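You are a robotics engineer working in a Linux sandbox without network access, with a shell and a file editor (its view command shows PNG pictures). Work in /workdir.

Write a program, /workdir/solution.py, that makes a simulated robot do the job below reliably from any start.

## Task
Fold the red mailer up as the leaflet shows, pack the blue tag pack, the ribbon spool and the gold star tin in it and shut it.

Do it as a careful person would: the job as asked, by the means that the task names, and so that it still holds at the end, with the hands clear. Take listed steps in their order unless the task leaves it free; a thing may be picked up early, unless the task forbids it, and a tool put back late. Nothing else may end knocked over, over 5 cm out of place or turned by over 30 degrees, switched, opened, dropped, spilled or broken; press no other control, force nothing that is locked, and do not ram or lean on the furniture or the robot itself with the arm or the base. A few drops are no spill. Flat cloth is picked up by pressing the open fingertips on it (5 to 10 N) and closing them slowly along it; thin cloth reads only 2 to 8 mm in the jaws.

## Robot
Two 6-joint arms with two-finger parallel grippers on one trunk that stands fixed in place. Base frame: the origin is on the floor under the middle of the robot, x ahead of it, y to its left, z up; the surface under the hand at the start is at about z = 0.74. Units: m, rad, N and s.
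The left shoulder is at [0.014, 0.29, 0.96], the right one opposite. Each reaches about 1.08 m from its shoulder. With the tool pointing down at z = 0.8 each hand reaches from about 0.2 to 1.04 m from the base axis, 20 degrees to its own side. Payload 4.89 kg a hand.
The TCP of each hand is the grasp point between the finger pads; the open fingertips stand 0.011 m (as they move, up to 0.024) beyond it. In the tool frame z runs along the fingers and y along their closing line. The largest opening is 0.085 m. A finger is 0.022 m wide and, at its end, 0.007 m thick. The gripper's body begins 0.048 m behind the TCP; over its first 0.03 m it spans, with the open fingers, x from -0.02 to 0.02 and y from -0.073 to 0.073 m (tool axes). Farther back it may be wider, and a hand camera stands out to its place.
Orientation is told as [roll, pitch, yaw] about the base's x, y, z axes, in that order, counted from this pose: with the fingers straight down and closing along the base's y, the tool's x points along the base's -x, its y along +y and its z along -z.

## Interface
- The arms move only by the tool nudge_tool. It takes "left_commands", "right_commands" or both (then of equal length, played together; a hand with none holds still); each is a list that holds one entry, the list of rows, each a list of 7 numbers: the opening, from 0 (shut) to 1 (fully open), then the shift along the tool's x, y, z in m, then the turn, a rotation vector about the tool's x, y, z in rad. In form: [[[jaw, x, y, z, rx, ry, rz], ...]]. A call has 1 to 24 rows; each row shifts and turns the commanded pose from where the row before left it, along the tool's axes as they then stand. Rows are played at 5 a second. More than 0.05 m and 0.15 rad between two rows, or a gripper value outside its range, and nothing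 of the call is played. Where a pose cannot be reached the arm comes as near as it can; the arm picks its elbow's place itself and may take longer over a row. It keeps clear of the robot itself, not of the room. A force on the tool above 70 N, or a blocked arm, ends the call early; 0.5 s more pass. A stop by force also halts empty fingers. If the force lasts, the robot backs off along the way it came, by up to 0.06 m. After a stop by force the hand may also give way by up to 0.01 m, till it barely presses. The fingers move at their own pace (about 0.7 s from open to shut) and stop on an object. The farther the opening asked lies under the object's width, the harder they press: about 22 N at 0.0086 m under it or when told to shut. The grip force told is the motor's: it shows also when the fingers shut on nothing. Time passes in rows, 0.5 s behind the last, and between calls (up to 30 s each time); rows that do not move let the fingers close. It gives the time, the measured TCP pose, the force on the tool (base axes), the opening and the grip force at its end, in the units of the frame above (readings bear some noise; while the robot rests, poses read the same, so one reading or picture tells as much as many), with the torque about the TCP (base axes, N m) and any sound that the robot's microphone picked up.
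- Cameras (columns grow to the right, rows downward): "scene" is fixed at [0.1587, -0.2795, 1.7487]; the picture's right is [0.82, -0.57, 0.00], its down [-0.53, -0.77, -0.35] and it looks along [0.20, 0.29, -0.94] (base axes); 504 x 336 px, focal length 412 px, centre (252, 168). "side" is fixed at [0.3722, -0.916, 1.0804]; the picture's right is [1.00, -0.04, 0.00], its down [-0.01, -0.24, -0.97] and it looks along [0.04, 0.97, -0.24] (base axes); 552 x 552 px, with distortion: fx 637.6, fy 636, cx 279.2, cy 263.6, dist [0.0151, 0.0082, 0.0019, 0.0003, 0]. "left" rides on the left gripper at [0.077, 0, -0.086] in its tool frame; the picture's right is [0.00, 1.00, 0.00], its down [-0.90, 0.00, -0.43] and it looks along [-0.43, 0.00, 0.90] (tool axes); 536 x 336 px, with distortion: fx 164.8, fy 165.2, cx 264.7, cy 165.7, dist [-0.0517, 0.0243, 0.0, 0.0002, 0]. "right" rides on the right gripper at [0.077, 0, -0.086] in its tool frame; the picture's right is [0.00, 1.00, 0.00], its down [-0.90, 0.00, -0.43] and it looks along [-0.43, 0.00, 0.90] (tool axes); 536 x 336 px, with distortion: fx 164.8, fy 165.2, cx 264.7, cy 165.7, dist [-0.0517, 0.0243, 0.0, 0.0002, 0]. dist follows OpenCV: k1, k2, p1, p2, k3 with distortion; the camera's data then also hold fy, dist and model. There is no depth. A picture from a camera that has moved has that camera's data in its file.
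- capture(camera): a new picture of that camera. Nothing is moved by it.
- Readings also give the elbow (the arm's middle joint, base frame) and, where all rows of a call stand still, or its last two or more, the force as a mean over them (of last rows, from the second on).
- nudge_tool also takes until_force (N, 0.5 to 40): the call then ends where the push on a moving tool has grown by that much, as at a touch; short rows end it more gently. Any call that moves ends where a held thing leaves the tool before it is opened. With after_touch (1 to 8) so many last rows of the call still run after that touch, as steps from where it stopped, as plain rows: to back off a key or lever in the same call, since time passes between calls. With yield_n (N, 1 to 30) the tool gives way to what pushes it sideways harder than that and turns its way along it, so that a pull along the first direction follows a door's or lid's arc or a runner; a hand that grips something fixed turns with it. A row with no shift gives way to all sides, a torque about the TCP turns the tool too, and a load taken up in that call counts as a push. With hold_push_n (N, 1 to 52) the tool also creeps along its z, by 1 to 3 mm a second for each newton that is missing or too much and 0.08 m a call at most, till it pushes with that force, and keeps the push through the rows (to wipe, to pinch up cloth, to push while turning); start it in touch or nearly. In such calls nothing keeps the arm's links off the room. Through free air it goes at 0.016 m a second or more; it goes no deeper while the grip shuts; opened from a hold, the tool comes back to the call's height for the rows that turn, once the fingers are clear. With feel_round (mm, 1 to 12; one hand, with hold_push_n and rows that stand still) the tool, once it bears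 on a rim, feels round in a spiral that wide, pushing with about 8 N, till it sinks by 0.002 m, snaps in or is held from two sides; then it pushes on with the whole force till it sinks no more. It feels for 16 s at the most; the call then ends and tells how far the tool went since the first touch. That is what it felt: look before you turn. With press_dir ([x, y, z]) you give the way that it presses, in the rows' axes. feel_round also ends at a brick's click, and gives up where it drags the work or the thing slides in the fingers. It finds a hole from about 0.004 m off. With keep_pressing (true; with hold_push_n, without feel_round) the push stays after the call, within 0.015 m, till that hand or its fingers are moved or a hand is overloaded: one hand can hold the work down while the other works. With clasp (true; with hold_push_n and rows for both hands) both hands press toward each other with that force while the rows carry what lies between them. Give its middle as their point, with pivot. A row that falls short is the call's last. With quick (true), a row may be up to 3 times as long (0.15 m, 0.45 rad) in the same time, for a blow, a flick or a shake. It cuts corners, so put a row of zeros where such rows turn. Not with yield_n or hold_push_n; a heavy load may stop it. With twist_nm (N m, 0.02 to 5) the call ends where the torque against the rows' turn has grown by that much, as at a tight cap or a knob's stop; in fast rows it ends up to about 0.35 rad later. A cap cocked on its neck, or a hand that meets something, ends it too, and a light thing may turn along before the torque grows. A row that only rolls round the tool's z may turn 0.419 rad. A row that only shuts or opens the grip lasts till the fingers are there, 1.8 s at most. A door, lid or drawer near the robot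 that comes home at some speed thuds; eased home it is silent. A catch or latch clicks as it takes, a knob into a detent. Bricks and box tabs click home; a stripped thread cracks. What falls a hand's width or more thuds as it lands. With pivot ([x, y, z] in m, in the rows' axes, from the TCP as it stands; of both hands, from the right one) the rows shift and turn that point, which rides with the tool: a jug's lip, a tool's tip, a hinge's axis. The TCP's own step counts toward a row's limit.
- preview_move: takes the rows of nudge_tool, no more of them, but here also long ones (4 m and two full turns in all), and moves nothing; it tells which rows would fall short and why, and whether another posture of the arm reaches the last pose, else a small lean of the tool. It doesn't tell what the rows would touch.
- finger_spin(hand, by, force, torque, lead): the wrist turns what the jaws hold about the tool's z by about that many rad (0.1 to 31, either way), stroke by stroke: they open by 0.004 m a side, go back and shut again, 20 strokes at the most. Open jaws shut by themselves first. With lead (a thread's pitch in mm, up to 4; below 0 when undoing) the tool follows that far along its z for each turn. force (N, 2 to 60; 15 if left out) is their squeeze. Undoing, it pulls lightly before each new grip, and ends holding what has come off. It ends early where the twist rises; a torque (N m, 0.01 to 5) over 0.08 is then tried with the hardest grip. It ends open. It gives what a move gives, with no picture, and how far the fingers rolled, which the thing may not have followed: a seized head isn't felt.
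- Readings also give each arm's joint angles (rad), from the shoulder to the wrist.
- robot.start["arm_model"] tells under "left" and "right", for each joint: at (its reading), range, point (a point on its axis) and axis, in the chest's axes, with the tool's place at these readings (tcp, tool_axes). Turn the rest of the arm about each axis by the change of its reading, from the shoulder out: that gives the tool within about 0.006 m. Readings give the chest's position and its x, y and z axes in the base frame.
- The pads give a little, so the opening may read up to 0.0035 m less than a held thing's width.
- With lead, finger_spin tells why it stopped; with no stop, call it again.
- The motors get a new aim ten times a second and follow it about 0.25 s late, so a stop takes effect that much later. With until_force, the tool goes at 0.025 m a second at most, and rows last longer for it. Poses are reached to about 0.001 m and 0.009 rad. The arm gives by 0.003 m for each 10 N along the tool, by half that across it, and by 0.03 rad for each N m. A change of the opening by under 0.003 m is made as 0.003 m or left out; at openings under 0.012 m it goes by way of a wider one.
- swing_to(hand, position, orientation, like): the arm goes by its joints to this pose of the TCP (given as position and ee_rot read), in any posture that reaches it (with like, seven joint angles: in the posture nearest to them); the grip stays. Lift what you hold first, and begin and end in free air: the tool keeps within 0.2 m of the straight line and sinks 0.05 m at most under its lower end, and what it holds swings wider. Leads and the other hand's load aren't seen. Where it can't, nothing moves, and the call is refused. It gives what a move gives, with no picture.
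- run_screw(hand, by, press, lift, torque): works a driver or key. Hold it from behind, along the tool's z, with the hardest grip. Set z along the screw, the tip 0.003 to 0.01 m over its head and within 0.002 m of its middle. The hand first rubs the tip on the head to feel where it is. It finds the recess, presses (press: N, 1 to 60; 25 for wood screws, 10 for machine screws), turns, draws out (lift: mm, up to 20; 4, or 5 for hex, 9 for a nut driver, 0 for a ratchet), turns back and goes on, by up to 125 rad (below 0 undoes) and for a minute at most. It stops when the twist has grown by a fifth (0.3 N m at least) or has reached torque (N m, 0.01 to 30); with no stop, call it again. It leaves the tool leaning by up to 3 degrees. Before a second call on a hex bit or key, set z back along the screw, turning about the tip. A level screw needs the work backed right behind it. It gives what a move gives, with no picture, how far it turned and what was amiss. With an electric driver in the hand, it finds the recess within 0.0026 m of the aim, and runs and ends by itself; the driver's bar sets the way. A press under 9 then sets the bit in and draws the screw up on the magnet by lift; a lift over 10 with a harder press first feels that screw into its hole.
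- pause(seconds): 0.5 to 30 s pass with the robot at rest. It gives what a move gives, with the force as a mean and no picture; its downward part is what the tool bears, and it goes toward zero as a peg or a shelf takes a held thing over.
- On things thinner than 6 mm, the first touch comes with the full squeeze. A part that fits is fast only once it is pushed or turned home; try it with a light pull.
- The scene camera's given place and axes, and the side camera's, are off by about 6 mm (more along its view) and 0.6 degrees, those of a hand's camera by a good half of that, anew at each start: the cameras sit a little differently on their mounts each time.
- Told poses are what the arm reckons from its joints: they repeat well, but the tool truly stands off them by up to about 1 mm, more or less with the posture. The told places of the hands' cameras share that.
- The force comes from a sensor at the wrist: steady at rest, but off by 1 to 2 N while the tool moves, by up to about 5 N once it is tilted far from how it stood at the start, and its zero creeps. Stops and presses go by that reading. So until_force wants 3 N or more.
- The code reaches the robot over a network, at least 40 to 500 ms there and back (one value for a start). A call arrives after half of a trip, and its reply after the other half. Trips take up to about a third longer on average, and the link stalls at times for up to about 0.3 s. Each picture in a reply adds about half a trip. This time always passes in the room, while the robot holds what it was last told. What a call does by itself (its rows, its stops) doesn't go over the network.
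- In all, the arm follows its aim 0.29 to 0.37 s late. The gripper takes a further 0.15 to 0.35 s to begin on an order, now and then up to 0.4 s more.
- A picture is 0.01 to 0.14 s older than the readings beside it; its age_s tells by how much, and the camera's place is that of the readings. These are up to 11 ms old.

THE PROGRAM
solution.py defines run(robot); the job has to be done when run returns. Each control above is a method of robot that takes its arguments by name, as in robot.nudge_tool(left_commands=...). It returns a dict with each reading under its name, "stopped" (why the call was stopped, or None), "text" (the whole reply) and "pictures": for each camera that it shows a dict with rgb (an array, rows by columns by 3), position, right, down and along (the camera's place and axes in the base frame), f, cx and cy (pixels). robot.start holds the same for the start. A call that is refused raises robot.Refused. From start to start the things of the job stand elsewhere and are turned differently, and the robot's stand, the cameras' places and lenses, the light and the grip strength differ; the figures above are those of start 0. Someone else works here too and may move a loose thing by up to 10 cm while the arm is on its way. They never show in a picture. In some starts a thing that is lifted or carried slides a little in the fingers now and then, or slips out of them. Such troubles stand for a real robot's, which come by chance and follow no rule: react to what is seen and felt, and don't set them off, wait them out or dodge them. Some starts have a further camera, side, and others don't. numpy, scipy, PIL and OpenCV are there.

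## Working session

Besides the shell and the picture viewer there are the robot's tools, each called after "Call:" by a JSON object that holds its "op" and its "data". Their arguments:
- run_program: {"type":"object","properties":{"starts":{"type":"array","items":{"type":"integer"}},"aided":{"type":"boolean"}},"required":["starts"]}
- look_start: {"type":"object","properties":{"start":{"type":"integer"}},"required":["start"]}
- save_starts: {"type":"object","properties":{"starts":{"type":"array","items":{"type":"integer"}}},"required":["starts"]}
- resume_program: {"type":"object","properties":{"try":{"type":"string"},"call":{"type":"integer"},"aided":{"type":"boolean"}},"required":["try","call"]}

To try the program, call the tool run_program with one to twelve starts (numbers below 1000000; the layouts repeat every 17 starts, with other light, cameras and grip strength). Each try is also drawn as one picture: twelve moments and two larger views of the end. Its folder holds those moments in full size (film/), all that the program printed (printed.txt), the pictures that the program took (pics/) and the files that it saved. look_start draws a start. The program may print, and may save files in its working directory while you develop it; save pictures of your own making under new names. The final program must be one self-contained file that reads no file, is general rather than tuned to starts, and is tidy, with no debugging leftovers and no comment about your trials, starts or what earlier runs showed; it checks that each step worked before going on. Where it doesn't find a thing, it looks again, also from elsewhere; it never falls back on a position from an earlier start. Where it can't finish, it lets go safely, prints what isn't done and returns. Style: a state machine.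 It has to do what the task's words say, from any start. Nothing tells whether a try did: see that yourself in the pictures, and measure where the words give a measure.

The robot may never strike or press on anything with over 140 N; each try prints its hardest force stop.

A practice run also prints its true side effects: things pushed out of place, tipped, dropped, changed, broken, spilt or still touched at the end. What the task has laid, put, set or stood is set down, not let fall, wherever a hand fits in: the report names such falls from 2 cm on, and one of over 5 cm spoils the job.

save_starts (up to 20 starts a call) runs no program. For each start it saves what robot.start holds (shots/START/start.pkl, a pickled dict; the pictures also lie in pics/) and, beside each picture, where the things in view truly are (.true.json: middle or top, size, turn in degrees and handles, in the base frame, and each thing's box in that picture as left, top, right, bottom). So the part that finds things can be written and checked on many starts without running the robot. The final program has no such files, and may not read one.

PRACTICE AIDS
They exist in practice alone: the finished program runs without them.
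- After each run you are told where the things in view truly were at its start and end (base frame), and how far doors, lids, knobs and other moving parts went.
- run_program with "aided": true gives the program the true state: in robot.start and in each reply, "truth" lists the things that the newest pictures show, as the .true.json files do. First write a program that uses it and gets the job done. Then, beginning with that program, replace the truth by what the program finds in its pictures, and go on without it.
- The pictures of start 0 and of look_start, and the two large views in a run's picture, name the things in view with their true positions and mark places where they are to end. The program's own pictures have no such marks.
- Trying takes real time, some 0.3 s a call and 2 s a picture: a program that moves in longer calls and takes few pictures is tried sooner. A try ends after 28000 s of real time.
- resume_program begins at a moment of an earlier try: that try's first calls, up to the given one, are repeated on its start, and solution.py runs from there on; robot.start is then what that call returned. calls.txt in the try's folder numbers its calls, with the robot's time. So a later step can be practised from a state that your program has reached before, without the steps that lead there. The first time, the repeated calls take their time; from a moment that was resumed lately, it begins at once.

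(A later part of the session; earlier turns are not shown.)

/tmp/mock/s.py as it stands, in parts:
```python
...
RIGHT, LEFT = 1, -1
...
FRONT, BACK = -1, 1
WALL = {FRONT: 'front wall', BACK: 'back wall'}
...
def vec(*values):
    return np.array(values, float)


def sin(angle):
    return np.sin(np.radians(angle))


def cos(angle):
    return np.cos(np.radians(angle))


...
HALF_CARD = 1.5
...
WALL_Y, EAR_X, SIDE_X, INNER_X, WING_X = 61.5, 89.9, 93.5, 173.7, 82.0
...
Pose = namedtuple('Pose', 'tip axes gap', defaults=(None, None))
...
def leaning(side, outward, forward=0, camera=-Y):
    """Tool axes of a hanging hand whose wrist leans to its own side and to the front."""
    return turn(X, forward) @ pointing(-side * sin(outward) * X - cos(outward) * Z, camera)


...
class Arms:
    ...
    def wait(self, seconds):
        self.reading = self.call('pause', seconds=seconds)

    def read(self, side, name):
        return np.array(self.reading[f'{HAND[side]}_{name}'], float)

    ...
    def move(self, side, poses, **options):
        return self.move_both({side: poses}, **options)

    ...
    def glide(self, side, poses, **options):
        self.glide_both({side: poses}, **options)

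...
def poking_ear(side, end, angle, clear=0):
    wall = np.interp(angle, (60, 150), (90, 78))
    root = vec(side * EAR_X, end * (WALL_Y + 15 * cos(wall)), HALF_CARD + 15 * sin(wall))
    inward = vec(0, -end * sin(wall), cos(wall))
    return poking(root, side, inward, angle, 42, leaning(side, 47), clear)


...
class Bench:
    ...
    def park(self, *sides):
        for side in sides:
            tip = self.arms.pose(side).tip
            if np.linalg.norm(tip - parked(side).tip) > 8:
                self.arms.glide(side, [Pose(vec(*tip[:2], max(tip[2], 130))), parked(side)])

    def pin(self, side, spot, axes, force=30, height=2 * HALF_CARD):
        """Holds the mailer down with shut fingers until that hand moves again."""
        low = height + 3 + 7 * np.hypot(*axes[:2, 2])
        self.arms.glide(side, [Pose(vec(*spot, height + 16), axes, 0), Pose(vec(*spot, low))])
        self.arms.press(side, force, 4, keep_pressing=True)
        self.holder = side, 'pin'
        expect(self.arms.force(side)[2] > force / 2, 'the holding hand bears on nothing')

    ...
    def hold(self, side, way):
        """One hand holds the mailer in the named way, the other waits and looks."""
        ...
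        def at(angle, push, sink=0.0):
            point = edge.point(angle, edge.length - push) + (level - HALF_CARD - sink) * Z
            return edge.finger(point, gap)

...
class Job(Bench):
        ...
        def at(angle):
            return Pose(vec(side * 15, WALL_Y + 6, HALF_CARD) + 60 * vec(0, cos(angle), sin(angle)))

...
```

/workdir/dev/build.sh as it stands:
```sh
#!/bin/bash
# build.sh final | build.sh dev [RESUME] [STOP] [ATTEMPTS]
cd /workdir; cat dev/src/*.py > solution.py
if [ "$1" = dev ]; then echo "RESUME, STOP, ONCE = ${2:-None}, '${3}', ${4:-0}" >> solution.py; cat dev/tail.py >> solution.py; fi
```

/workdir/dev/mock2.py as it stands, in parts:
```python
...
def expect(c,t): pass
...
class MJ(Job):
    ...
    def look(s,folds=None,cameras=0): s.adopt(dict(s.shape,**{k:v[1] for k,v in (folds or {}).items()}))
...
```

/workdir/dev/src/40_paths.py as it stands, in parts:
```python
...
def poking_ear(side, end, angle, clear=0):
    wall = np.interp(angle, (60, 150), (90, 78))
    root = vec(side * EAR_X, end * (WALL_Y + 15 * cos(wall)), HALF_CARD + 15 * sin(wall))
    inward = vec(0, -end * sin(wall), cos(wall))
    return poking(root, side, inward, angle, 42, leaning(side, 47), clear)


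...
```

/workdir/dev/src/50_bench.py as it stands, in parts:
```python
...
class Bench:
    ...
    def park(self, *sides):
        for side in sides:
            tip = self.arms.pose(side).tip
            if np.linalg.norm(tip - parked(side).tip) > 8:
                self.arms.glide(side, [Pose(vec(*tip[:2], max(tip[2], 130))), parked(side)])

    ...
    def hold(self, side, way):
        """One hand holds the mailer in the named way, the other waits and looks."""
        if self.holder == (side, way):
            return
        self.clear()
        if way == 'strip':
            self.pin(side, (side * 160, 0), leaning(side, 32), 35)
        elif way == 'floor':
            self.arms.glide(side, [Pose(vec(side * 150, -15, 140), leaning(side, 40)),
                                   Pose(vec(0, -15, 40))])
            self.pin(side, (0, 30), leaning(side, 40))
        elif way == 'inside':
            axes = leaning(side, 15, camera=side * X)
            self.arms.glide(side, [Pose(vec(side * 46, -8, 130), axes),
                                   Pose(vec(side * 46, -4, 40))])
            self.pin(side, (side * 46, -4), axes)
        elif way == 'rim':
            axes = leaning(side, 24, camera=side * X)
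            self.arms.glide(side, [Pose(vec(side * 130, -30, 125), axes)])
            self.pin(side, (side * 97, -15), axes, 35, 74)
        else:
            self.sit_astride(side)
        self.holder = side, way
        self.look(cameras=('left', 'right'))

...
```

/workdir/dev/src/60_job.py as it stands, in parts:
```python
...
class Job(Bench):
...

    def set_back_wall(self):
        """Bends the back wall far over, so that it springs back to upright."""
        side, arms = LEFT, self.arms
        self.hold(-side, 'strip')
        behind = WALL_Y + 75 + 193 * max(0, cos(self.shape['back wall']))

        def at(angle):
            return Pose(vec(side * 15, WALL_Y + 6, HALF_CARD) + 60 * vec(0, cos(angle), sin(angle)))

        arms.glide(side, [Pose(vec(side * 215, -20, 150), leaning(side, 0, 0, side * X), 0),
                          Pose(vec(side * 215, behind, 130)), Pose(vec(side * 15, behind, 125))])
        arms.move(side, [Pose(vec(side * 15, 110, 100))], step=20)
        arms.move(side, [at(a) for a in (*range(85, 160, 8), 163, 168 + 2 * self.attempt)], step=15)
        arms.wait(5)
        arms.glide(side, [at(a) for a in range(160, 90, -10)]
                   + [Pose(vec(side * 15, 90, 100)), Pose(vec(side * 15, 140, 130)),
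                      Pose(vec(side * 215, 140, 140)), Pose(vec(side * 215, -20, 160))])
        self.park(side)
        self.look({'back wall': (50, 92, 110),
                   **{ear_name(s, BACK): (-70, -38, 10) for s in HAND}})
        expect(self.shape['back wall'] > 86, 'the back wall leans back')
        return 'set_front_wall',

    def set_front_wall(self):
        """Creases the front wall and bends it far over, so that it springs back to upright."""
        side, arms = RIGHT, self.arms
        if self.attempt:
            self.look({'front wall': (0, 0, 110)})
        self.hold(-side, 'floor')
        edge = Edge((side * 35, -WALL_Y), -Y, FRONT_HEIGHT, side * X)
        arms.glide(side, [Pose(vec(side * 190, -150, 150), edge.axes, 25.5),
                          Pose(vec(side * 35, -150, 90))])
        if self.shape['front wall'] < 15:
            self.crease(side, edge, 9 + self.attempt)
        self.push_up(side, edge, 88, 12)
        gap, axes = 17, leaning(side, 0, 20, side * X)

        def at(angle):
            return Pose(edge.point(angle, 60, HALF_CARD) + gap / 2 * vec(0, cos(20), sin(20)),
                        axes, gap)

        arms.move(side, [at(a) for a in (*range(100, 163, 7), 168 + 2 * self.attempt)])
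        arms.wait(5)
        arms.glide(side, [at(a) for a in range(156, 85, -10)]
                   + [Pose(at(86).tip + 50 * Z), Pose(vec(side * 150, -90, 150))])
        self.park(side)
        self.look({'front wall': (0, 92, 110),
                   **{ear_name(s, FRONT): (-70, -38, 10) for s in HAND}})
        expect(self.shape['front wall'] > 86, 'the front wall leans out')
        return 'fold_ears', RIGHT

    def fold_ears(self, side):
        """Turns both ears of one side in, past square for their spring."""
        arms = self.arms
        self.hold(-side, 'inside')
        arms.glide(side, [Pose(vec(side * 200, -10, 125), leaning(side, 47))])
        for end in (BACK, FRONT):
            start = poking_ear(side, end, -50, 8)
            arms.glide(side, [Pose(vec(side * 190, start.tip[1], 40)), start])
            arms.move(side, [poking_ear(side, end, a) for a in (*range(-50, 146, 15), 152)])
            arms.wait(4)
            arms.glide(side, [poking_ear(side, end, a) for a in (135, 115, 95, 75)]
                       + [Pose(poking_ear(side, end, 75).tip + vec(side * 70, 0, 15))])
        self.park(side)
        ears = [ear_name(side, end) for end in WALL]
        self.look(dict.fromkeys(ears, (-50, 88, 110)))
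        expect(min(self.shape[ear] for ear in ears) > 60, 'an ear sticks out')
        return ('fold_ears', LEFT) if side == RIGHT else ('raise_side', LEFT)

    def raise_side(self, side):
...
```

```bash
cd /workdir; cut -c1-200 runs/040_start9/log.txt; grep "saw" runs/040_start2/log.txt | cut -c1-220; ls runs/040_start9/pics | head -8
```

```text
search
=== ('search',) after call 0
survey
=== ('survey',) after call 0
#1 survey:985 t4 l(-159.9,-30.3,230.2) r(160.7,-30.8,230.4) >> x=441 y=99 yaw=-81 pack(326,84,16) spool(326,-96,16) tin(326,-6,16)
#4 survey:985 t7 l(-169.8,-39.8,150.0) r(170.0,-39.9,149.4) 
#7 survey:985 t9 l(-170.3,-49.9,199.9) r(169.8,-50.6,200.8) 
   saw x=441(+0.3) y=99(-0.1) yaw=-81(+0.4) agree 0.91
raise lid
=== ('raise_lid',) after call 10
#11 raise_lid:1007 t15 l(-60.2,269.1,148.4) w25.9 r(19.8,185.4,118.9) 
   saw x=441(+0.2) y=99(+0.3) yaw=-81(+0.3) agree 0.93
#15 pin:806 t17 r(20.4,184.7,10.7) 
#16 pin:807 t18 r(20.5,185.0,5.4) F(-1,-8,28) 
#17 crease:869 t20 l(-14.7,314.4,8.8) w25.9 
#18 crease:870 t22 l(-14.8,315.2,2.2) w25.9 TOUCH 
#19 crease:878 t26 l(-16.4,277.8,56.7) F(-3,13,12) w27.2 >> tk=55
#20 crease:881 t29 l(-15.0,309.2,40.6) w25.9 >> tk=24
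#21 push_up:891 t32 l(-15.0,243.9,49.2) F(-0,4,0) w43.2 >> tk=78
#22 take_edge:897 t34 l(-15.0,261.8,45.4) w3.2 >> tk=79
#23 unpin:820 t36 r(19.8,184.4,23.6) 
#24 pin:806 t38 r(19.7,20.6,9.6) >> y=102
#25 pin:807 t39 r(19.7,20.7,5.6) F(-1,-4,20) 
#26 raise_lid:1016 t42 l(-15.6,150.5,211.1) F(-0,1,-3) w2.9 >> B=54 lid=10 tk=38
#27 slide_to:1042 t45 l(-16.0,306.0,210.8) F(-1,-1,-4) w3.2 r(-2.9,172.6,5.7) F(2,-3,18) >> lid=6 x=589 y=153 yaw=-91
   saw x=590(+1.0) y=150(-3.0) yaw=-90(+1.0) agree 0.93
#28 raise_lid:1019 t46 l(-14.7,224.5,147.3) F(1,-4,-1) w3.2 >> B=30 lid=3 tk=57
#29 unpin:820 t48 r(18.8,19.9,29.4) >> x=592
#30 pin:806 t49 r(160.0,-0.3,10.5) >> y=151
#31 pin:807 t51 r(160.2,-0.4,3.4) F(0,-8,31) 
#32 raise_lid:1023 t55 l(-15.8,-90.6,182.6) F(-1,4,-2) w2.9 >> B=128 lid=5 tk=-7
#33 raise_lid:1025 t58 l(-15.8,-90.5,182.7) F(-1,4,-2) w2.9 r(160.1,-0.3,3.2) F(0,-8,34) 
#34 raise_lid:1026 t60 l(-15.5,70.4,235.8) F(-2,-0,1) w2.9 >> B=81 lid=4 tk=24
#35 raise_lid:1027 t62 l(-15.0,70.4,235.2) w41.9 >> B=79 lid=2 tk=18
#36 raise_lid:1029 t64 l(-170.5,-19.8,280.3) w41.9 >> B=66
#37 park:801 t68 l(-169.7,-49.9,199.7) 
   saw x=591(-0.9) y=151(-0.5) yaw=-90(-0.2) B=67(+0.8) tk=18(-0.2) agree 0.92
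set back wall
=== ('set_back_wall',) after call 40
#41 set_back_wall:1056 t74 l(-14.8,211.1,124.2) >> tk=17
#42 set_back_wall:1056 t74 l(-15.3,211.5,124.4) 
#43 set_back_wall:1058 t76 l(-14.5,109.7,100.1) >> B=94
#44 set_back_wall:1059 t80 l(-14.0,16.4,34.3) F(-4,11,42) >> B=146 Rbe=-17 Lbe=-17
#45 set_back_wall:1060 t86 l(-14.1,9.3,20.5) F(-2,1,15) r(161.4,-0.6,3.2) F(0,-8,34) >> B=161 Rbe=-74 Lbe=-74
#46 set_back_wall:1061 t91 l(-213.9,-20.5,159.2) >> B=95 Rbe=-36
#47 park:801 t94 l(-170.4,-49.7,200.1) 
   saw x=591(-0.8) y=151(-0.6) yaw=-90(-0.1) B=96(+1.0) tk=18(+1.9) Lbe=-38(+36.5) Rbe=-37(-1.2) agree 0.92
set front wall
=== ('set_front_wall',) after call 50
#51 unpin:820 t96 r(160.5,-1.3,20.9) 
#52 park:801 t98 r(170.1,-49.4,200.4) 
#53 hold:838 t102 l(0.4,-16.0,40.5) >> Lbe=-36
#54 pin:806 t103 l(0.1,30.4,10.6) >> B=80 lid=0 Rbe=-34 Lbe=-32 x=599 y=154
#55 pin:807 t104 l(0.0,30.4,4.7) F(0,-5,31) 
   saw x=599(+0.1) y=153(-0.7) yaw=-92(+0.4) B=81(+0.3) tk=16(-0.3) Lbe=-38(-5.8) Rbe=-33(-0.5) agree 0.94
#58 set_front_wall:1077 t110 r(35.4,-149.5,89.8) w26.2 
#59 crease:869 t111 r(34.8,-128.4,8.2) w26.2 
#60 crease:870 t113 r(33.9,-128.0,3.5) w26.2 TOUCH 
#61 crease:878 t117 r(35.8,-87.6,60.1) F(3,-15,12) w25.9 >> F=52 Rbe=-32 x=603
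#62 crease:881 t119 r(36.0,-121.9,45.5) w24.3 >> F=23
#63 push_up:891 t122 r(34.9,-43.5,65.7) F(-1,-3,1) w42.9 >> F=84
#64 set_front_wall:1088 t125 r(34.3,2.0,29.6) F(6,-11,22) w17.6 >> F=154 Rfe=-49 Lfe=-49
#65 set_front_wall:1089 t131 l(-0.0,25.3,4.8) F(-2,3,30) r(34.2,3.5,24.9) F(2,-7,16) w17.3 >> F=159 Rfe=-71 Lfe=-71
#66 set_front_wall:1090 t134 r(150.1,-89.9,149.0) w16.6 >> F=92 Rfe=-39 Lfe=-39
#67 park:801 t138 r(169.8,-50.0,200.5) 
   saw x=604(+0.8) y=153(-0.9) yaw=-91(+0.2) B=81(+0.5) tk=17(+0.7) F=92(-0.0) Lbe=-23(+9.3) Lfe=-39(-0.3) Rbe=-33(-0.5) Rfe=-40(-1.5) agree 0.88
fold ears right
=== ('fold_ears', 1) after call 70
#71 unpin:820 t140 l(1.8,17.8,25.2) 
#72 unpin:822 t142 l(-150.1,-15.9,139.8) 
#73 park:801 t144 l(-169.7,-49.1,199.7) 
#74 hold:843 t147 l(-46.5,-3.6,40.1) 
#75 pin:806 t149 l(-45.6,-4.1,7.8) 
#76 pin:807 t150 l(-45.4,-4.0,4.6) F(-1,-8,30) 
   saw x=603(-0.4) y=155(-0.4) yaw=-91(+0.2) B=81(+0.4) tk=16(-0.5) F=93(+0.5) Lbe=-32(-0.1) Lfe=-39(-0.3) Rbe=-32(-0.2) Rfe=-3(+36.2) agree 0.96
#79 fold_ears:1102 t152 r(200.1,-9.7,125.2) F(-2,0,0) 
#80 fold_ears:1105 t154 r(102.0,104.6,15.7) >> B=86 Rbe=-81
#81 fold_ears:1106 t158 r(60.1,35.3,22.2) >> Rbe=-40
#82 fold_ears:1107 t162 l(-44.5,-1.8,4.5) F(-2,-5,30) r(59.8,35.2,22.1) 
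#83 fold_ears:1108 t165 r(178.3,23.9,33.2) >> x=605
#84 fold_ears:1105 t167 r(102.5,-105.7,16.4) F(-2,-0,1) >> Rfe=-36
#85 fold_ears:1106 t170 r(58.8,-34.8,23.0) >> F=83 Rfe=157
#86 fold_ears:1107 t175 l(-44.5,-1.6,4.5) F(-2,-5,30) r(58.9,-34.6,22.9) 
#87 fold_ears:1108 t177 r(178.1,-23.4,32.6) F(-3,-0,-0) >> Rfe=90
#88 park:801 t179 r(170.4,-50.4,200.8) 
   saw x=604(-0.8) y=155(-0.3) yaw=-90(-0.2) B=86(-0.1) tk=16(-0.3) F=83(+0.4) Lbe=-32(+0.3) Lfe=-38(+0.4) Rbe=-40(-0.7) Rfe=96(+5.1) agree 0.92
  setback: an ear sticks out
#92 let_go:912 t181 l(-44.5,-2.6,4.5) F(-1,-5,30) 
#93 let_go:913 t183 l(-62.4,-4.3,60.6) 
#94 let_go:917 t186 l(-189.8,-30.0,283.9) 
#95 park:801 t189 l(-170.6,-49.7,200.3) 
Not done: "fold ears right" and the steps after it.
   saw x=337(-0.9) y=141(-0.6) yaw=-96(+0.1) agree 0.93
   saw x=337(-1.0) y=142(-0.0) yaw=-96(-0.0) agree 0.94
   saw x=510(+1.0) y=180(-1.0) yaw=-90(+0.0) agree 0.94
   saw x=509(-1.8) y=181(-0.1) yaw=-90(-0.2) B=67(+0.8) tk=19(-0.7) agree 0.92
   saw x=509(-1.7) y=181(-0.2) yaw=-90(-0.2) B=97(+1.0) tk=20(+1.9) Lbe=-39(+36.6) Rbe=-39(-1.3) agree 0.91
   saw x=517(-0.1) y=183(-1.4) yaw=-92(+0.0) B=82(+1.1) tk=15(-3.4) Lbe=-39(-4.1) Rbe=-37(-1.6) agree 0.94
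   saw x=519(-2.0) y=184(-0.5) yaw=-91(-0.2) B=81(+0.2) tk=20(+1.2) F=93(+0.9) Lbe=-34(+1.1) Lfe=-36(-0.0) Rbe=-36(-0.6) Rfe=-36(+0.2) agree 0.88
   saw x=520(-1.3) y=184(+0.5) yaw=-91(-0.4) B=82(+0.6) tk=17(-1.5) F=91(+0.3) Lbe=-34(+1.1) Lfe=-37(-0.5) Rbe=-36(-0.5) Rfe=-2(+34.1) agree 0.96
   saw x=521(-1.0) y=185(+0.8) yaw=-91(+0.2) B=85(+0.1) tk=18(-0.4) F=82(-0.3) Lbe=-34(+0.9) Lfe=-36(-0.1) Rbe=-42(-0.3) Rfe=92(+0.5) agree 0.94
000_left.json
000_left.png
000_right.json
000_right.png
000_scene.json
000_scene.png
000_side.json
000_side.png
```

```bash
cd /workdir && cat > dev/ed.py <<'E'
import glob
def sub(old,new):
    hits=[f for f in glob.glob('/workdir/dev/src/*.py')+['/workdir/dev/tail.py'] if old in open(f).read()]
    assert len(hits)==1 and open(hits[0]).read().count(old)==1,(hits,old[:70])
    s=open(hits[0]).read(); open(hits[0],'w').write(s.replace(old,new))
E
python3 - <<'E'
exec(open('/workdir/dev/ed.py').read())
sub("""    wall = np.interp(angle, (60, 150), (90, 78))
    root = vec(side * EAR_X, end * (WALL_Y + 15 * cos(wall)), HALF_CARD + 15 * sin(wall))
""","""    wall = np.interp(angle, (60, 150), (88, 82))
    root = vec(side * EAR_X, end * (WALL_Y + 11 * cos(wall)), HALF_CARD + 11 * sin(wall))
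""")
sub("""            start = poking_ear(side, end, -50, 8)
            arms.glide(side, [Pose(vec(side * 190, start.tip[1], 40)), start])
            arms.move(side, [poking_ear(side, end, a) for a in (*range(-50, 146, 15), 152)])
""","""            arms.glide(side, [Pose(vec(side * 195, end * 130, 40)),
                              Pose(vec(side * 118, end * 130, 14))])
            arms.move(side, [poking_ear(side, end, a) for a in (*range(-20, 146, 11), 152)], step=15)
""")
sub("""        return ('fold_ears', LEFT) if side == RIGHT else ('raise_side', LEFT)
""","""        return ('fold_ears', LEFT) if side == RIGHT else ('square_walls',)

    def square_walls(self):
        \"\"\"Pushes sagging walls upright, or their ears would block the side walls' roll.\"\"\"
        side, arms = LEFT, self.arms
        self.hold(-side, 'inside')
        for end, (x, y, z) in ((FRONT, (78, 71, 55)), (BACK, (110, 66, 140))):
            if self.shape[WALL[end]] < 87:
                clear = end * (y + z / 2 + 10)
                way = [Pose(vec(side * 210, -20, 130), leaning(side, 65)),
                       Pose(vec(side * 200, clear, z + 10)), Pose(vec(side * x, clear, z))]
                arms.glide(side, way)
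                arms.move(side, [Pose(vec(side * x, end * y, z))], step=8)
                arms.wait(4)
                arms.glide(side, way[::-1])
                self.park(side)
                self.look({WALL[end]: (60, 90, 100)})
        expect(self.attempt or min(self.shape[wall] for wall in WALL.values()) > 84, 'a wall sags')
        return 'raise_side', LEFT
""")
sub("""        arms.move(side, [at(a) for a in (*range(85, 160, 8), 163, 168 + 2 * self.attempt)], step=15)
        arms.wait(5)""","""        arms.move(side, [at(a) for a in self.overbend()], step=15)
        arms.wait(4)""")
sub("""        arms.move(side, [at(a) for a in (*range(100, 163, 7), 168 + 2 * self.attempt)])
        arms.wait(5)""","""        arms.move(side, [at(a) for a in self.overbend()])
        arms.wait(4)""")
sub("""    def set_back_wall(self):
""","""    def overbend(self):
        \"\"\"Angles to push a wall through; slow at the end, where its ears have to give way.\"\"\"
        return [*range(92, 135, 7), *np.linspace(136, 168 + 2 * self.attempt, 18)]

    def set_back_wall(self):
""")
sub("""            arms.glide(side, [Pose(vec(side * 46, -8, 130), axes),
                                   Pose(vec(side * 46, -4, 40))])
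            self.pin(side, (side * 46, -4), axes)""".replace("            arms.glide","            self.arms.glide"),
"""            self.arms.glide(side, [Pose(vec(side * 46, -10, 130), axes),
                                   Pose(vec(side * 46, -8, 40))])
            self.pin(side, (side * 46, -8), axes)""")
E
dev/build.sh dev "(40,70,9)" '' 1; OMP_NUM_THREADS=1 N=30 python3 dev/mock2.py 2 15 0 | grep -v "pick\|bend_flap\|approach"
```

```text
2 [500. 190. -90.] calls 231 t 552 
15 [570. 230. -90.] calls 231 t 552 
0 [530.  80. -90.] calls 232 t 557 
```

Call:
{"op": "resume_program", "data": {"try": "040_start9", "call": 70, "aided": true}}

```text
start 9: the program ran to its end; ended at 429 s after 161 calls; force stops 0; side effects: none; picture: runs/041_start9/film.png
truly, at the start (base frame, m): red mailer middle [0.441, 0.099, 0.741], turned -81.0 degrees; blue tag pack middle [0.577, -0.21, 0.756], turned -80.0 degrees; red mailer inside top [0.445, 0.1, 0.743], turned -81.0 degrees; ribbon spool middle [0.399, -0.24, 0.756], turned -80.0 degrees; gold star tin middle [0.488, -0.225, 0.756], turned -80.0 degrees; red mailer back wall middle [0.538, 0.115, 0.741], turned to -0.0 degrees (shut 90.0, open 0.0); red mailer left back ear middle [0.518, 0.231, 0.741], turned to 0.0 degrees (shut 90.0, open 0.0); red mailer lid middle [0.633, 0.131, 0.741], turned to -0.0 degrees (shut 90.0, open 0.0); red mailer left lid wing middle [0.616, 0.239, 0.741], turned to 0.0 degrees (shut 90.0, open 0.0); red mailer left outer wall middle [0.42, 0.227, 0.741], turned to 0.0 degrees (shut 90.0, open 0.0); red mailer right back ear middle [0.556, -0.001, 0.741], turned to 0.0 degrees (shut 90.0, open 0.0); red mailer right lid wing middle [0.651, 0.023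, 0.741], turned to 0.0 degrees (shut 90.0, open 0.0); red mailer left wall top middle [0.414, 0.267, 0.741], turned to 0.0 degrees (shut 90.0, open 0.0); goods board middle [0.488, -0.225, 0.744], turned -80.0 degrees; red mailer tuck flap middle [0.725, 0.146, 0.741], turned to -0.0 degrees (shut 90.0, open 0.0); red mailer right outer wall middle [0.463, -0.029, 0.741], turned to 0.0 degrees (shut 90.0, open 0.0)
truly, at the end (base frame, m): red mailer middle [0.608, 0.156, 0.741], turned -92.0 degrees; blue tag pack middle [0.614, 0.209, 0.751], turned -1.0 degrees; red mailer inside top [0.612, 0.156, 0.743], turned -92.0 degrees; ribbon spool middle [0.399, -0.24, 0.756], turned -80.0 degrees; gold star tin middle [0.488, -0.225, 0.756], turned -80.0 degrees; red mailer right lid wing middle [0.669, 0.044, 0.875], turned to 0.1 degrees (shut 90.0, open 0.0); red mailer left lid wing middle [0.676, 0.263, 0.875], turned to 1.0 degrees (shut 90.0, open 0.0); red mailer right wall top middle [0.605, 0.066, 0.814], turned to 93.1 degrees (shut 90.0, open 0.0); red mailer left wall top middle [0.611, 0.246, 0.815], turned to 89.5 degrees (shut 90.0, open 0.0); red mailer right front ear middle [0.571, 0.067, 0.777], turned to 89.5 degrees (shut 90.0, open 0.0); red mailer left front ear middle [0.577, 0.247, 0.777], turned to 89.5 degrees (shut 90.0, open 0.0); red mailer right outer wall middle [0.605, 0.062, 0.778], turned to 89.6 degrees (shut 90.0, open 0.0); red mailer left outer wall middle [0.611, 0.249, 0.778], turned to 89.6 degrees (shut 90.0, open 0.0); red mailer right inner wall middle [0.605, 0.069, 0.778], turned to 86.3 degrees (shut 90.0, open 0.0); red mailer tuck flap middle [0.666, 0.154, 0.966], turned to 16.3 degrees (shut 90.0, open 0.0); red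 mailer left inner wall middle [0.611, 0.242, 0.779], turned to 90.0 degrees (shut 90.0, open 0.0)
truly, parts that move: red mailer back wall turns from 90 (shut) to 0 (open) degrees: -0 at the start, -0 to 161.4 on the way, 89.2 at the end; red mailer left back ear turns from 90 (shut) to 0 (open) degrees: 0 at the start, -74.3 to 150.2 on the way, 89.5 at the end; red mailer lid turns from 90 (shut) to 0 (open) degrees: -0 at the start, -1.5 to 9.6 on the way, -1.1 at the end; red mailer left lid wing turns from 90 (shut) to 0 (open) degrees: 0 at the start, 0 to 2.3 on the way, 1 at the end; red mailer left outer wall turns from 90 (shut) to 0 (open) degrees: 0 at the start, 0 to 90.4 on the way, 89.6 at the end; red mailer right back ear turns from 90 (shut) to 0 (open) degrees: 0 at the start, -74.3 to 149.8 on the way, 89.5 at the end; red mailer right lid wing turns from 90 (shut) to 0 (open) degrees: 0 at the start, 0 to 0.1 on the way, 0.1 at the end; red mailer left wall top turns from 90 (shut) to 0 (open) degrees: 0 at the start, -4.1 to 90.4 on the way, 89.5 at the end
fold ears right
fold ears left
square walls
raise side left
roll side left
raise side right
roll side right
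pack blue tag pack
pack ribbon spool
  setback: the mailer does not look as it should
Not done: "pack ribbon spool" and the steps after it.
```

```bash
cd /workdir; cut -c1-210 runs/041_start9/log.txt | grep -v "park:\|unpin:\|pin:80" | sed 's/ agree/ a/' | tail -n +3; ls runs/041_start9/pics/*.png | tail -14 | tr '\n' ' '
```

```text
#74 hold:843 t147 l(-46.5,-8.3,40.5) 
   saw x=603(-0.4) y=154(-0.7) yaw=-91(+0.2) B=81(+0.6) tk=15(-1.1) F=90(+0.4) Lbe=-32(-0.1) Lfe=-39(-0.2) Rbe=-33(-0.7) Rfe=-40(-0.8) a 0.95
#79 fold_ears:1106 t152 r(199.6,-10.8,124.2) F(-2,-0,0) 
#80 fold_ears:1108 t156 r(118.7,130.4,13.6) 
#81 fold_ears:1110 t160 r(58.8,32.5,16.9) >> B=83 Rbe=150
#82 fold_ears:1111 t165 l(-45.1,-7.2,4.5) F(-0,-7,31) r(58.9,32.4,17.0) 
#83 fold_ears:1112 t168 r(177.0,23.5,30.0) >> Rbe=86
#84 fold_ears:1108 t171 r(117.9,-130.5,14.3) F(-2,0,0) 
#85 fold_ears:1110 t175 r(59.8,-31.8,17.0) >> F=85 Rfe=152
#86 fold_ears:1111 t180 l(-45.0,-6.7,4.5) F(-0,-7,31) r(59.7,-31.8,17.0) 
#87 fold_ears:1112 t182 r(178.5,-23.0,29.8) >> Rfe=88
   saw x=603(-1.1) y=154(-0.9) yaw=-91(+0.1) B=83(+0.3) tk=17(+0.8) F=84(+0.1) Lbe=-32(-0.0) Lfe=-39(+0.4) Rbe=99(+12.5) Rfe=93(+5.0) a 0.92
fold ears left
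=== ('fold_ears', -1) after call 91
#94 hold:843 t194 r(46.9,-6.8,38.9) 
   saw x=603(-1.2) y=155(-0.5) yaw=-91(+0.1) B=83(+0.1) tk=17(+0.5) F=84(-0.3) Lbe=-33(-1.5) Lfe=-39(+0.4) Rbe=101(+15.0) Rfe=88(+0.5) a 0.95
#99 fold_ears:1106 t199 l(-200.1,-10.2,125.5) 
#100 fold_ears:1108 t202 l(-118.0,129.6,12.4) 
#101 fold_ears:1110 t207 l(-58.4,32.2,17.2) F(-3,1,-0) >> Lbe=150
#102 fold_ears:1111 t211 l(-58.5,32.1,17.2) F(-2,1,-0) r(46.1,-7.9,5.2) F(4,-7,30) 
#103 fold_ears:1112 t214 l(-177.7,23.4,29.9) >> Lbe=87
#104 fold_ears:1108 t217 l(-118.1,-129.3,15.1) F(-1,2,0) 
#105 fold_ears:1110 t222 l(-58.4,-32.6,15.5) F(-2,2,-0) >> Lfe=154
#106 fold_ears:1111 t226 l(-58.6,-32.4,16.0) F(-2,2,-0) r(46.0,-7.8,5.2) F(3,-5,29) 
#107 fold_ears:1112 t228 l(-177.5,-23.7,29.0) >> Lfe=89
   saw x=603(-0.7) y=155(-0.2) yaw=-91(+0.2) B=84(+0.1) tk=18(+1.5) F=84(-0.3) Lbe=92(+4.8) Lfe=91(+2.5) Rbe=101(+14.9) Rfe=88(+1.0) a 0.90
square walls
=== ('square_walls',) after call 111
#112 square_walls:1129 t234 l(-77.3,-109.1,54.8) F(-2,2,1) 
#113 square_walls:1130 t236 l(-78.3,-71.8,55.6) F(-4,-3,0) >> F=89 x=606
#114 square_walls:1131 t240 l(-78.4,-71.4,55.6) F(-4,-2,-0) r(46.6,-7.4,5.0) F(2,-2,29) 
#115 square_walls:1132 t243 l(-210.6,-20.8,129.5) 
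   saw x=605(-0.8) y=155(-0.4) yaw=-92(+0.2) B=84(+0.3) tk=18(+1.2) F=87(-0.3) Lbe=92(+5.4) Lfe=91(+2.1) Rbe=100(+13.3) Rfe=85(-2.3) a 0.90
#120 square_walls:1129 t249 l(-110.1,146.2,140.8) F(-2,3,-0) 
#121 square_walls:1130 t252 l(-109.9,65.8,139.3) F(-2,3,-0) >> B=92 lid=2 Lw=2
#122 square_walls:1131 t256 l(-109.8,65.8,139.3) F(-2,3,0) r(46.4,-8.5,5.0) F(3,-2,31) 
#123 square_walls:1132 t259 l(-209.9,-20.1,129.8) F(-2,3,-0) 
   saw x=605(-0.7) y=154(-0.6) yaw=-92(+0.2) B=93(+0.9) tk=18(+1.8) F=87(-0.2) Lbe=99(+11.9) Lfe=91(+2.0) Rbe=91(+4.7) Rfe=85(-2.5) a 0.90
raise side left
=== ('raise_side', -1) after call 127
#128 raise_side:1146 t264 l(-235.5,-10.5,100.1) w25.9 
#129 crease:869 t265 l(-237.3,-0.7,7.9) w25.9 
#130 crease:870 t267 l(-238.4,0.6,2.5) F(-0,0,2) w25.9 TOUCH 
#131 crease:878 t271 l(-198.9,0.0,59.6) F(-15,-4,15) w27.5 >> Lt=2 Li=52 y=153
#132 crease:881 t273 l(-231.5,-0.6,43.5) w25.9 >> Li=23
#133 push_up:891 t276 l(-162.4,0.5,52.0) F(-2,0,1) w43.2 >> Lo=8 Lt=13 Li=55
#134 take_edge:897 t278 l(-179.1,0.2,48.1) F(5,1,0) w2.9 >> Li=59 y=155
#135 raise_side:1150 t282 l(-99.1,0.9,115.5) F(-3,-3,9) w2.9 >> B=80 Lbe=88 Lo=86 Lt=-4 Li=10
#136 raise_side:1152 t286 l(-178.1,0.5,136.8) w30.4 >> Lo=41 Lt=1 Li=28
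   saw x=606(-0.2) y=154(-0.7) yaw=-92(+0.2) B=79(-0.5) tk=15(-1.4) F=87(-0.3) Lbe=90(+3.6) Lfe=91(+1.9) Li=30(+1.3) Lo=41(+0.3) Rbe=103(+16.3) Rfe=84(-3.7) a 0.90
roll side left
=== ('roll_side', -1) after call 140
#141 roll_side:1165 t290 l(-223.2,0.2,51.7) F(-1,2,1) w63.7 
#142 roll_side:1167 t292 l(-119.0,0.7,62.0) F(-3,2,0) w63.7 >> Lbe=88 Lo=84
#143 roll_side:1169 t294 l(-79.2,0.2,85.3) F(-3,2,1) w60.8 >> Lbe=90 Lo=90 Lt=6 Li=41
#144 roll_side:1171 t297 l(-76.2,20.1,60.3) w42.2 >> Lt=12 Li=107
#145 roll_side:1173 t300 l(-85.1,20.4,33.3) F(7,-0,8) w19.5 >> Lt=42 Li=124
#146 roll_side:1176 t302 l(-87.8,20.4,23.4) F(2,-1,-1) w14.7 LEFT >> Lt=50
#147 roll_side:1176 t303 l(-89.0,20.0,22.3) F(5,2,3) w14.1 >> Lfe=90 Lt=52
#148 roll_side:1179 t304 l(-89.3,20.2,17.2) F(3,-1,15) w13.4 >> B=82 Lt=55 Li=121
#149 roll_side:1181 t306 l(-90.5,20.0,17.0) F(-1,-4,12) w9.3 >> Lt=58
#150 roll_side:1182 t308 l(-90.5,20.1,16.6) F(-2,-4,44) w9.3 >> Lt=60 Li=120
#151 roll_side:1183 t311 l(-89.5,19.5,15.0) F(-0,-4,46) w16.6 >> Lt=70 Li=106
#152 roll_side:1181 t313 l(-90.7,19.8,14.6) F(-2,-9,42) w9.3 >> B=83 Lt=73
#153 roll_side:1182 t315 l(-90.6,20.1,14.1) F(-1,-2,44) w9.3 >> Lt=80 Li=101
#154 roll_side:1183 t318 l(-89.6,19.8,12.9) F(0,-4,45) w17.3 !heard: click, click >> Lt=90 Li=90
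#155 roll_side:1187 t319 l(-90.4,19.6,24.0) w30.1 >> B=88
#156 roll_side:1188 t321 l(-89.6,20.1,122.6) w30.1 
   saw x=606(-1.0) y=155(-0.1) yaw=-92(+0.2) B=87(-0.6) tk=17(+0.0) F=88(-0.4) Lbe=82(-7.2) Lfe=83(-6.8) Li=107(+17.1) Lo=91(+1.4) Lt=22(-67.1) Rbe=100(+13.6) Rfe=84(-3.8) a 0.90
raise side right
=== ('raise_side', 1) after call 160
#163 hold:843 t333 l(-47.2,-8.7,40.4) 
   saw x=606(-1.0) y=155(-0.3) yaw=-92(+0.1) B=87(-0.4) tk=15(-1.6) F=86(-2.2) Rbe=115(+28.7) Rfe=85(-2.7) a 0.94
#168 raise_side:1146 t338 r(236.0,-10.4,101.0) w25.6 
#169 crease:869 t339 r(237.6,-0.2,8.3) w25.6 
#170 crease:870 t341 r(238.0,-0.1,2.7) w25.6 TOUCH 
#171 crease:878 t345 r(193.6,-0.2,54.2) w25.9 >> Ro=3 Rt=13 Ri=42 y=157
#172 crease:881 t348 r(231.0,-0.1,43.1) w25.6 >> Ro=-0 Rt=1 Ri=18
#173 push_up:891 t351 r(162.9,1.0,52.2) F(3,-0,1) w42.9 >> Ro=8 Rt=14 Ri=53 x=608
#174 take_edge:897 t353 r(178.5,0.4,48.3) F(-9,0,0) w3.2 >> Ro=9 Rt=12 Ri=57 y=155
#175 raise_side:1150 t356 r(99.6,1.1,114.7) F(2,1,4) w2.9 >> Ro=85 Rt=-4 Ri=10
#176 raise_side:1152 t360 r(178.8,1.1,138.3) w28.5 >> Rt=1 Ri=27
   saw x=607(-0.6) y=155(-0.2) yaw=-92(+0.0) B=88(-0.2) tk=15(-1.1) F=86(-2.4) Rbe=121(+35.1) Rfe=89(+1.4) Ri=36(+9.0) Ro=38(-47.5) a 0.93
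roll side right
=== ('roll_side', 1) after call 180
#181 roll_side:1165 t364 r(223.8,-0.4,52.3) w64.0 >> Ro=41
#182 roll_side:1167 t366 r(118.0,0.7,61.4) w64.0 >> Rbe=89 Rfe=89 Ro=85
#183 roll_side:1169 t368 r(78.8,1.0,85.1) w61.1 >> Ro=90 Rt=7 Ri=40
#184 roll_side:1171 t370 r(75.8,20.7,60.3) F(-1,0,3) w42.2 >> Rt=12 Ri=107
#185 roll_side:1173 t374 r(84.7,20.0,31.5) w19.2 LEFT >> Rt=38 Ri=129
#186 roll_side:1173 t374 r(86.0,20.1,31.0) F(-5,2,2) w18.9 
#187 roll_side:1176 t376 r(89.1,20.0,22.6) F(-4,1,4) w14.4 >> Rt=51 Ri=125
#188 roll_side:1179 t378 r(89.1,20.3,17.9) F(-3,-1,14) w14.1 >> Rt=55 Ri=121
#189 roll_side:1181 t380 r(90.2,20.2,17.3) F(-0,-3,14) w9.3 >> Rt=61 Ri=119
#190 roll_side:1182 t382 r(90.1,20.2,17.2) F(6,-6,45) w9.3 
#191 roll_side:1183 t385 r(88.1,19.7,13.2) F(1,-4,45) w16.6 !heard: click, click >> Rt=94 Ri=86
#192 roll_side:1187 t386 r(90.3,19.5,20.3) w30.1 
#193 roll_side:1188 t387 r(88.7,19.7,124.3) w30.1 >> B=89
   saw x=608(-0.4) y=155(-0.1) yaw=-92(+0.0) B=89(-0.3) tk=16(-0.8) F=86(-3.0) Rbe=84(-5.6) Rfe=83(-6.6) Ri=90(+4.0) Ro=91(+1.1) Rt=96(+2.8) a 0.93
pack blue tag pack
=== ('pack', 'blue tag pack') after call 197
   saw x=608(-0.1) y=155(-0.3) yaw=-92(+0.2) B=89(-0.2) tk=15(-1.6) F=88(-1.3) a 0.85
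#206 preview every row is in reach
#207 approach:1227 t402 r(364.8,-19.5,74.3) w85.1 
#210 pick:1271 t404 r(1.1,-0.4,26.2) w63.4 
#211 pick:1272 t405 r(-0.4,0.5,6.0) w63.4 
#212 pick:1274 t408 r(-0.3,0.8,6.7) w42.2 
#213 pick:1276 t410 r(-0.0,-0.2,105.5) w42.2 >> pack(364,-19,115)
#214 set_down:1289 t414 r(-15.8,3.2,21.5) w42.2 >> pack(-15,4,23)
#215 set_down:1291 t416 r(-16.1,4.4,9.8) w42.2 TOUCH >> pack(-16,5,11)
#216 set_down:1292 t418 r(-16.0,4.4,9.5) w51.5 
#217 set_down:1293 t419 r(-15.6,1.8,37.2) w51.5 
#218 push_aside:1301 t421 r(19.3,4.0,8.2) 
#219 push_aside:1303 t423 r(-19.5,3.9,7.8) >> pack(-54,4,11)
#220 push_aside:1304 t425 r(0.3,-8.1,109.7) 
#221 pack:1210 t426 r(0.1,-20.3,135.7) w60.8 
pack ribbon spool
=== ('pack', 'ribbon spool') after call 224
  setback: the mailer does not look as it should
Not done: "pack ribbon spool" and the steps after it.
runs/041_start9/pics/240_scene.png runs/041_start9/pics/241_left.png runs/041_start9/pics/242_right.png runs/041_start9/pics/245_scene.png runs/041_start9/pics/246_right.png runs/041_start9/pics/260_scene.png runs/041_start9/pics/261_left.png runs/041_start9/pics/262_right.png runs/041_start9/pics/264_scene.png runs/041_start9/pics/265_left.png runs/041_start9/pics/266_right.png runs/041_start9/pics/267_scene.png runs/041_start9/pics/268_left.png runs/041_start9/pics/269_right.png 
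```

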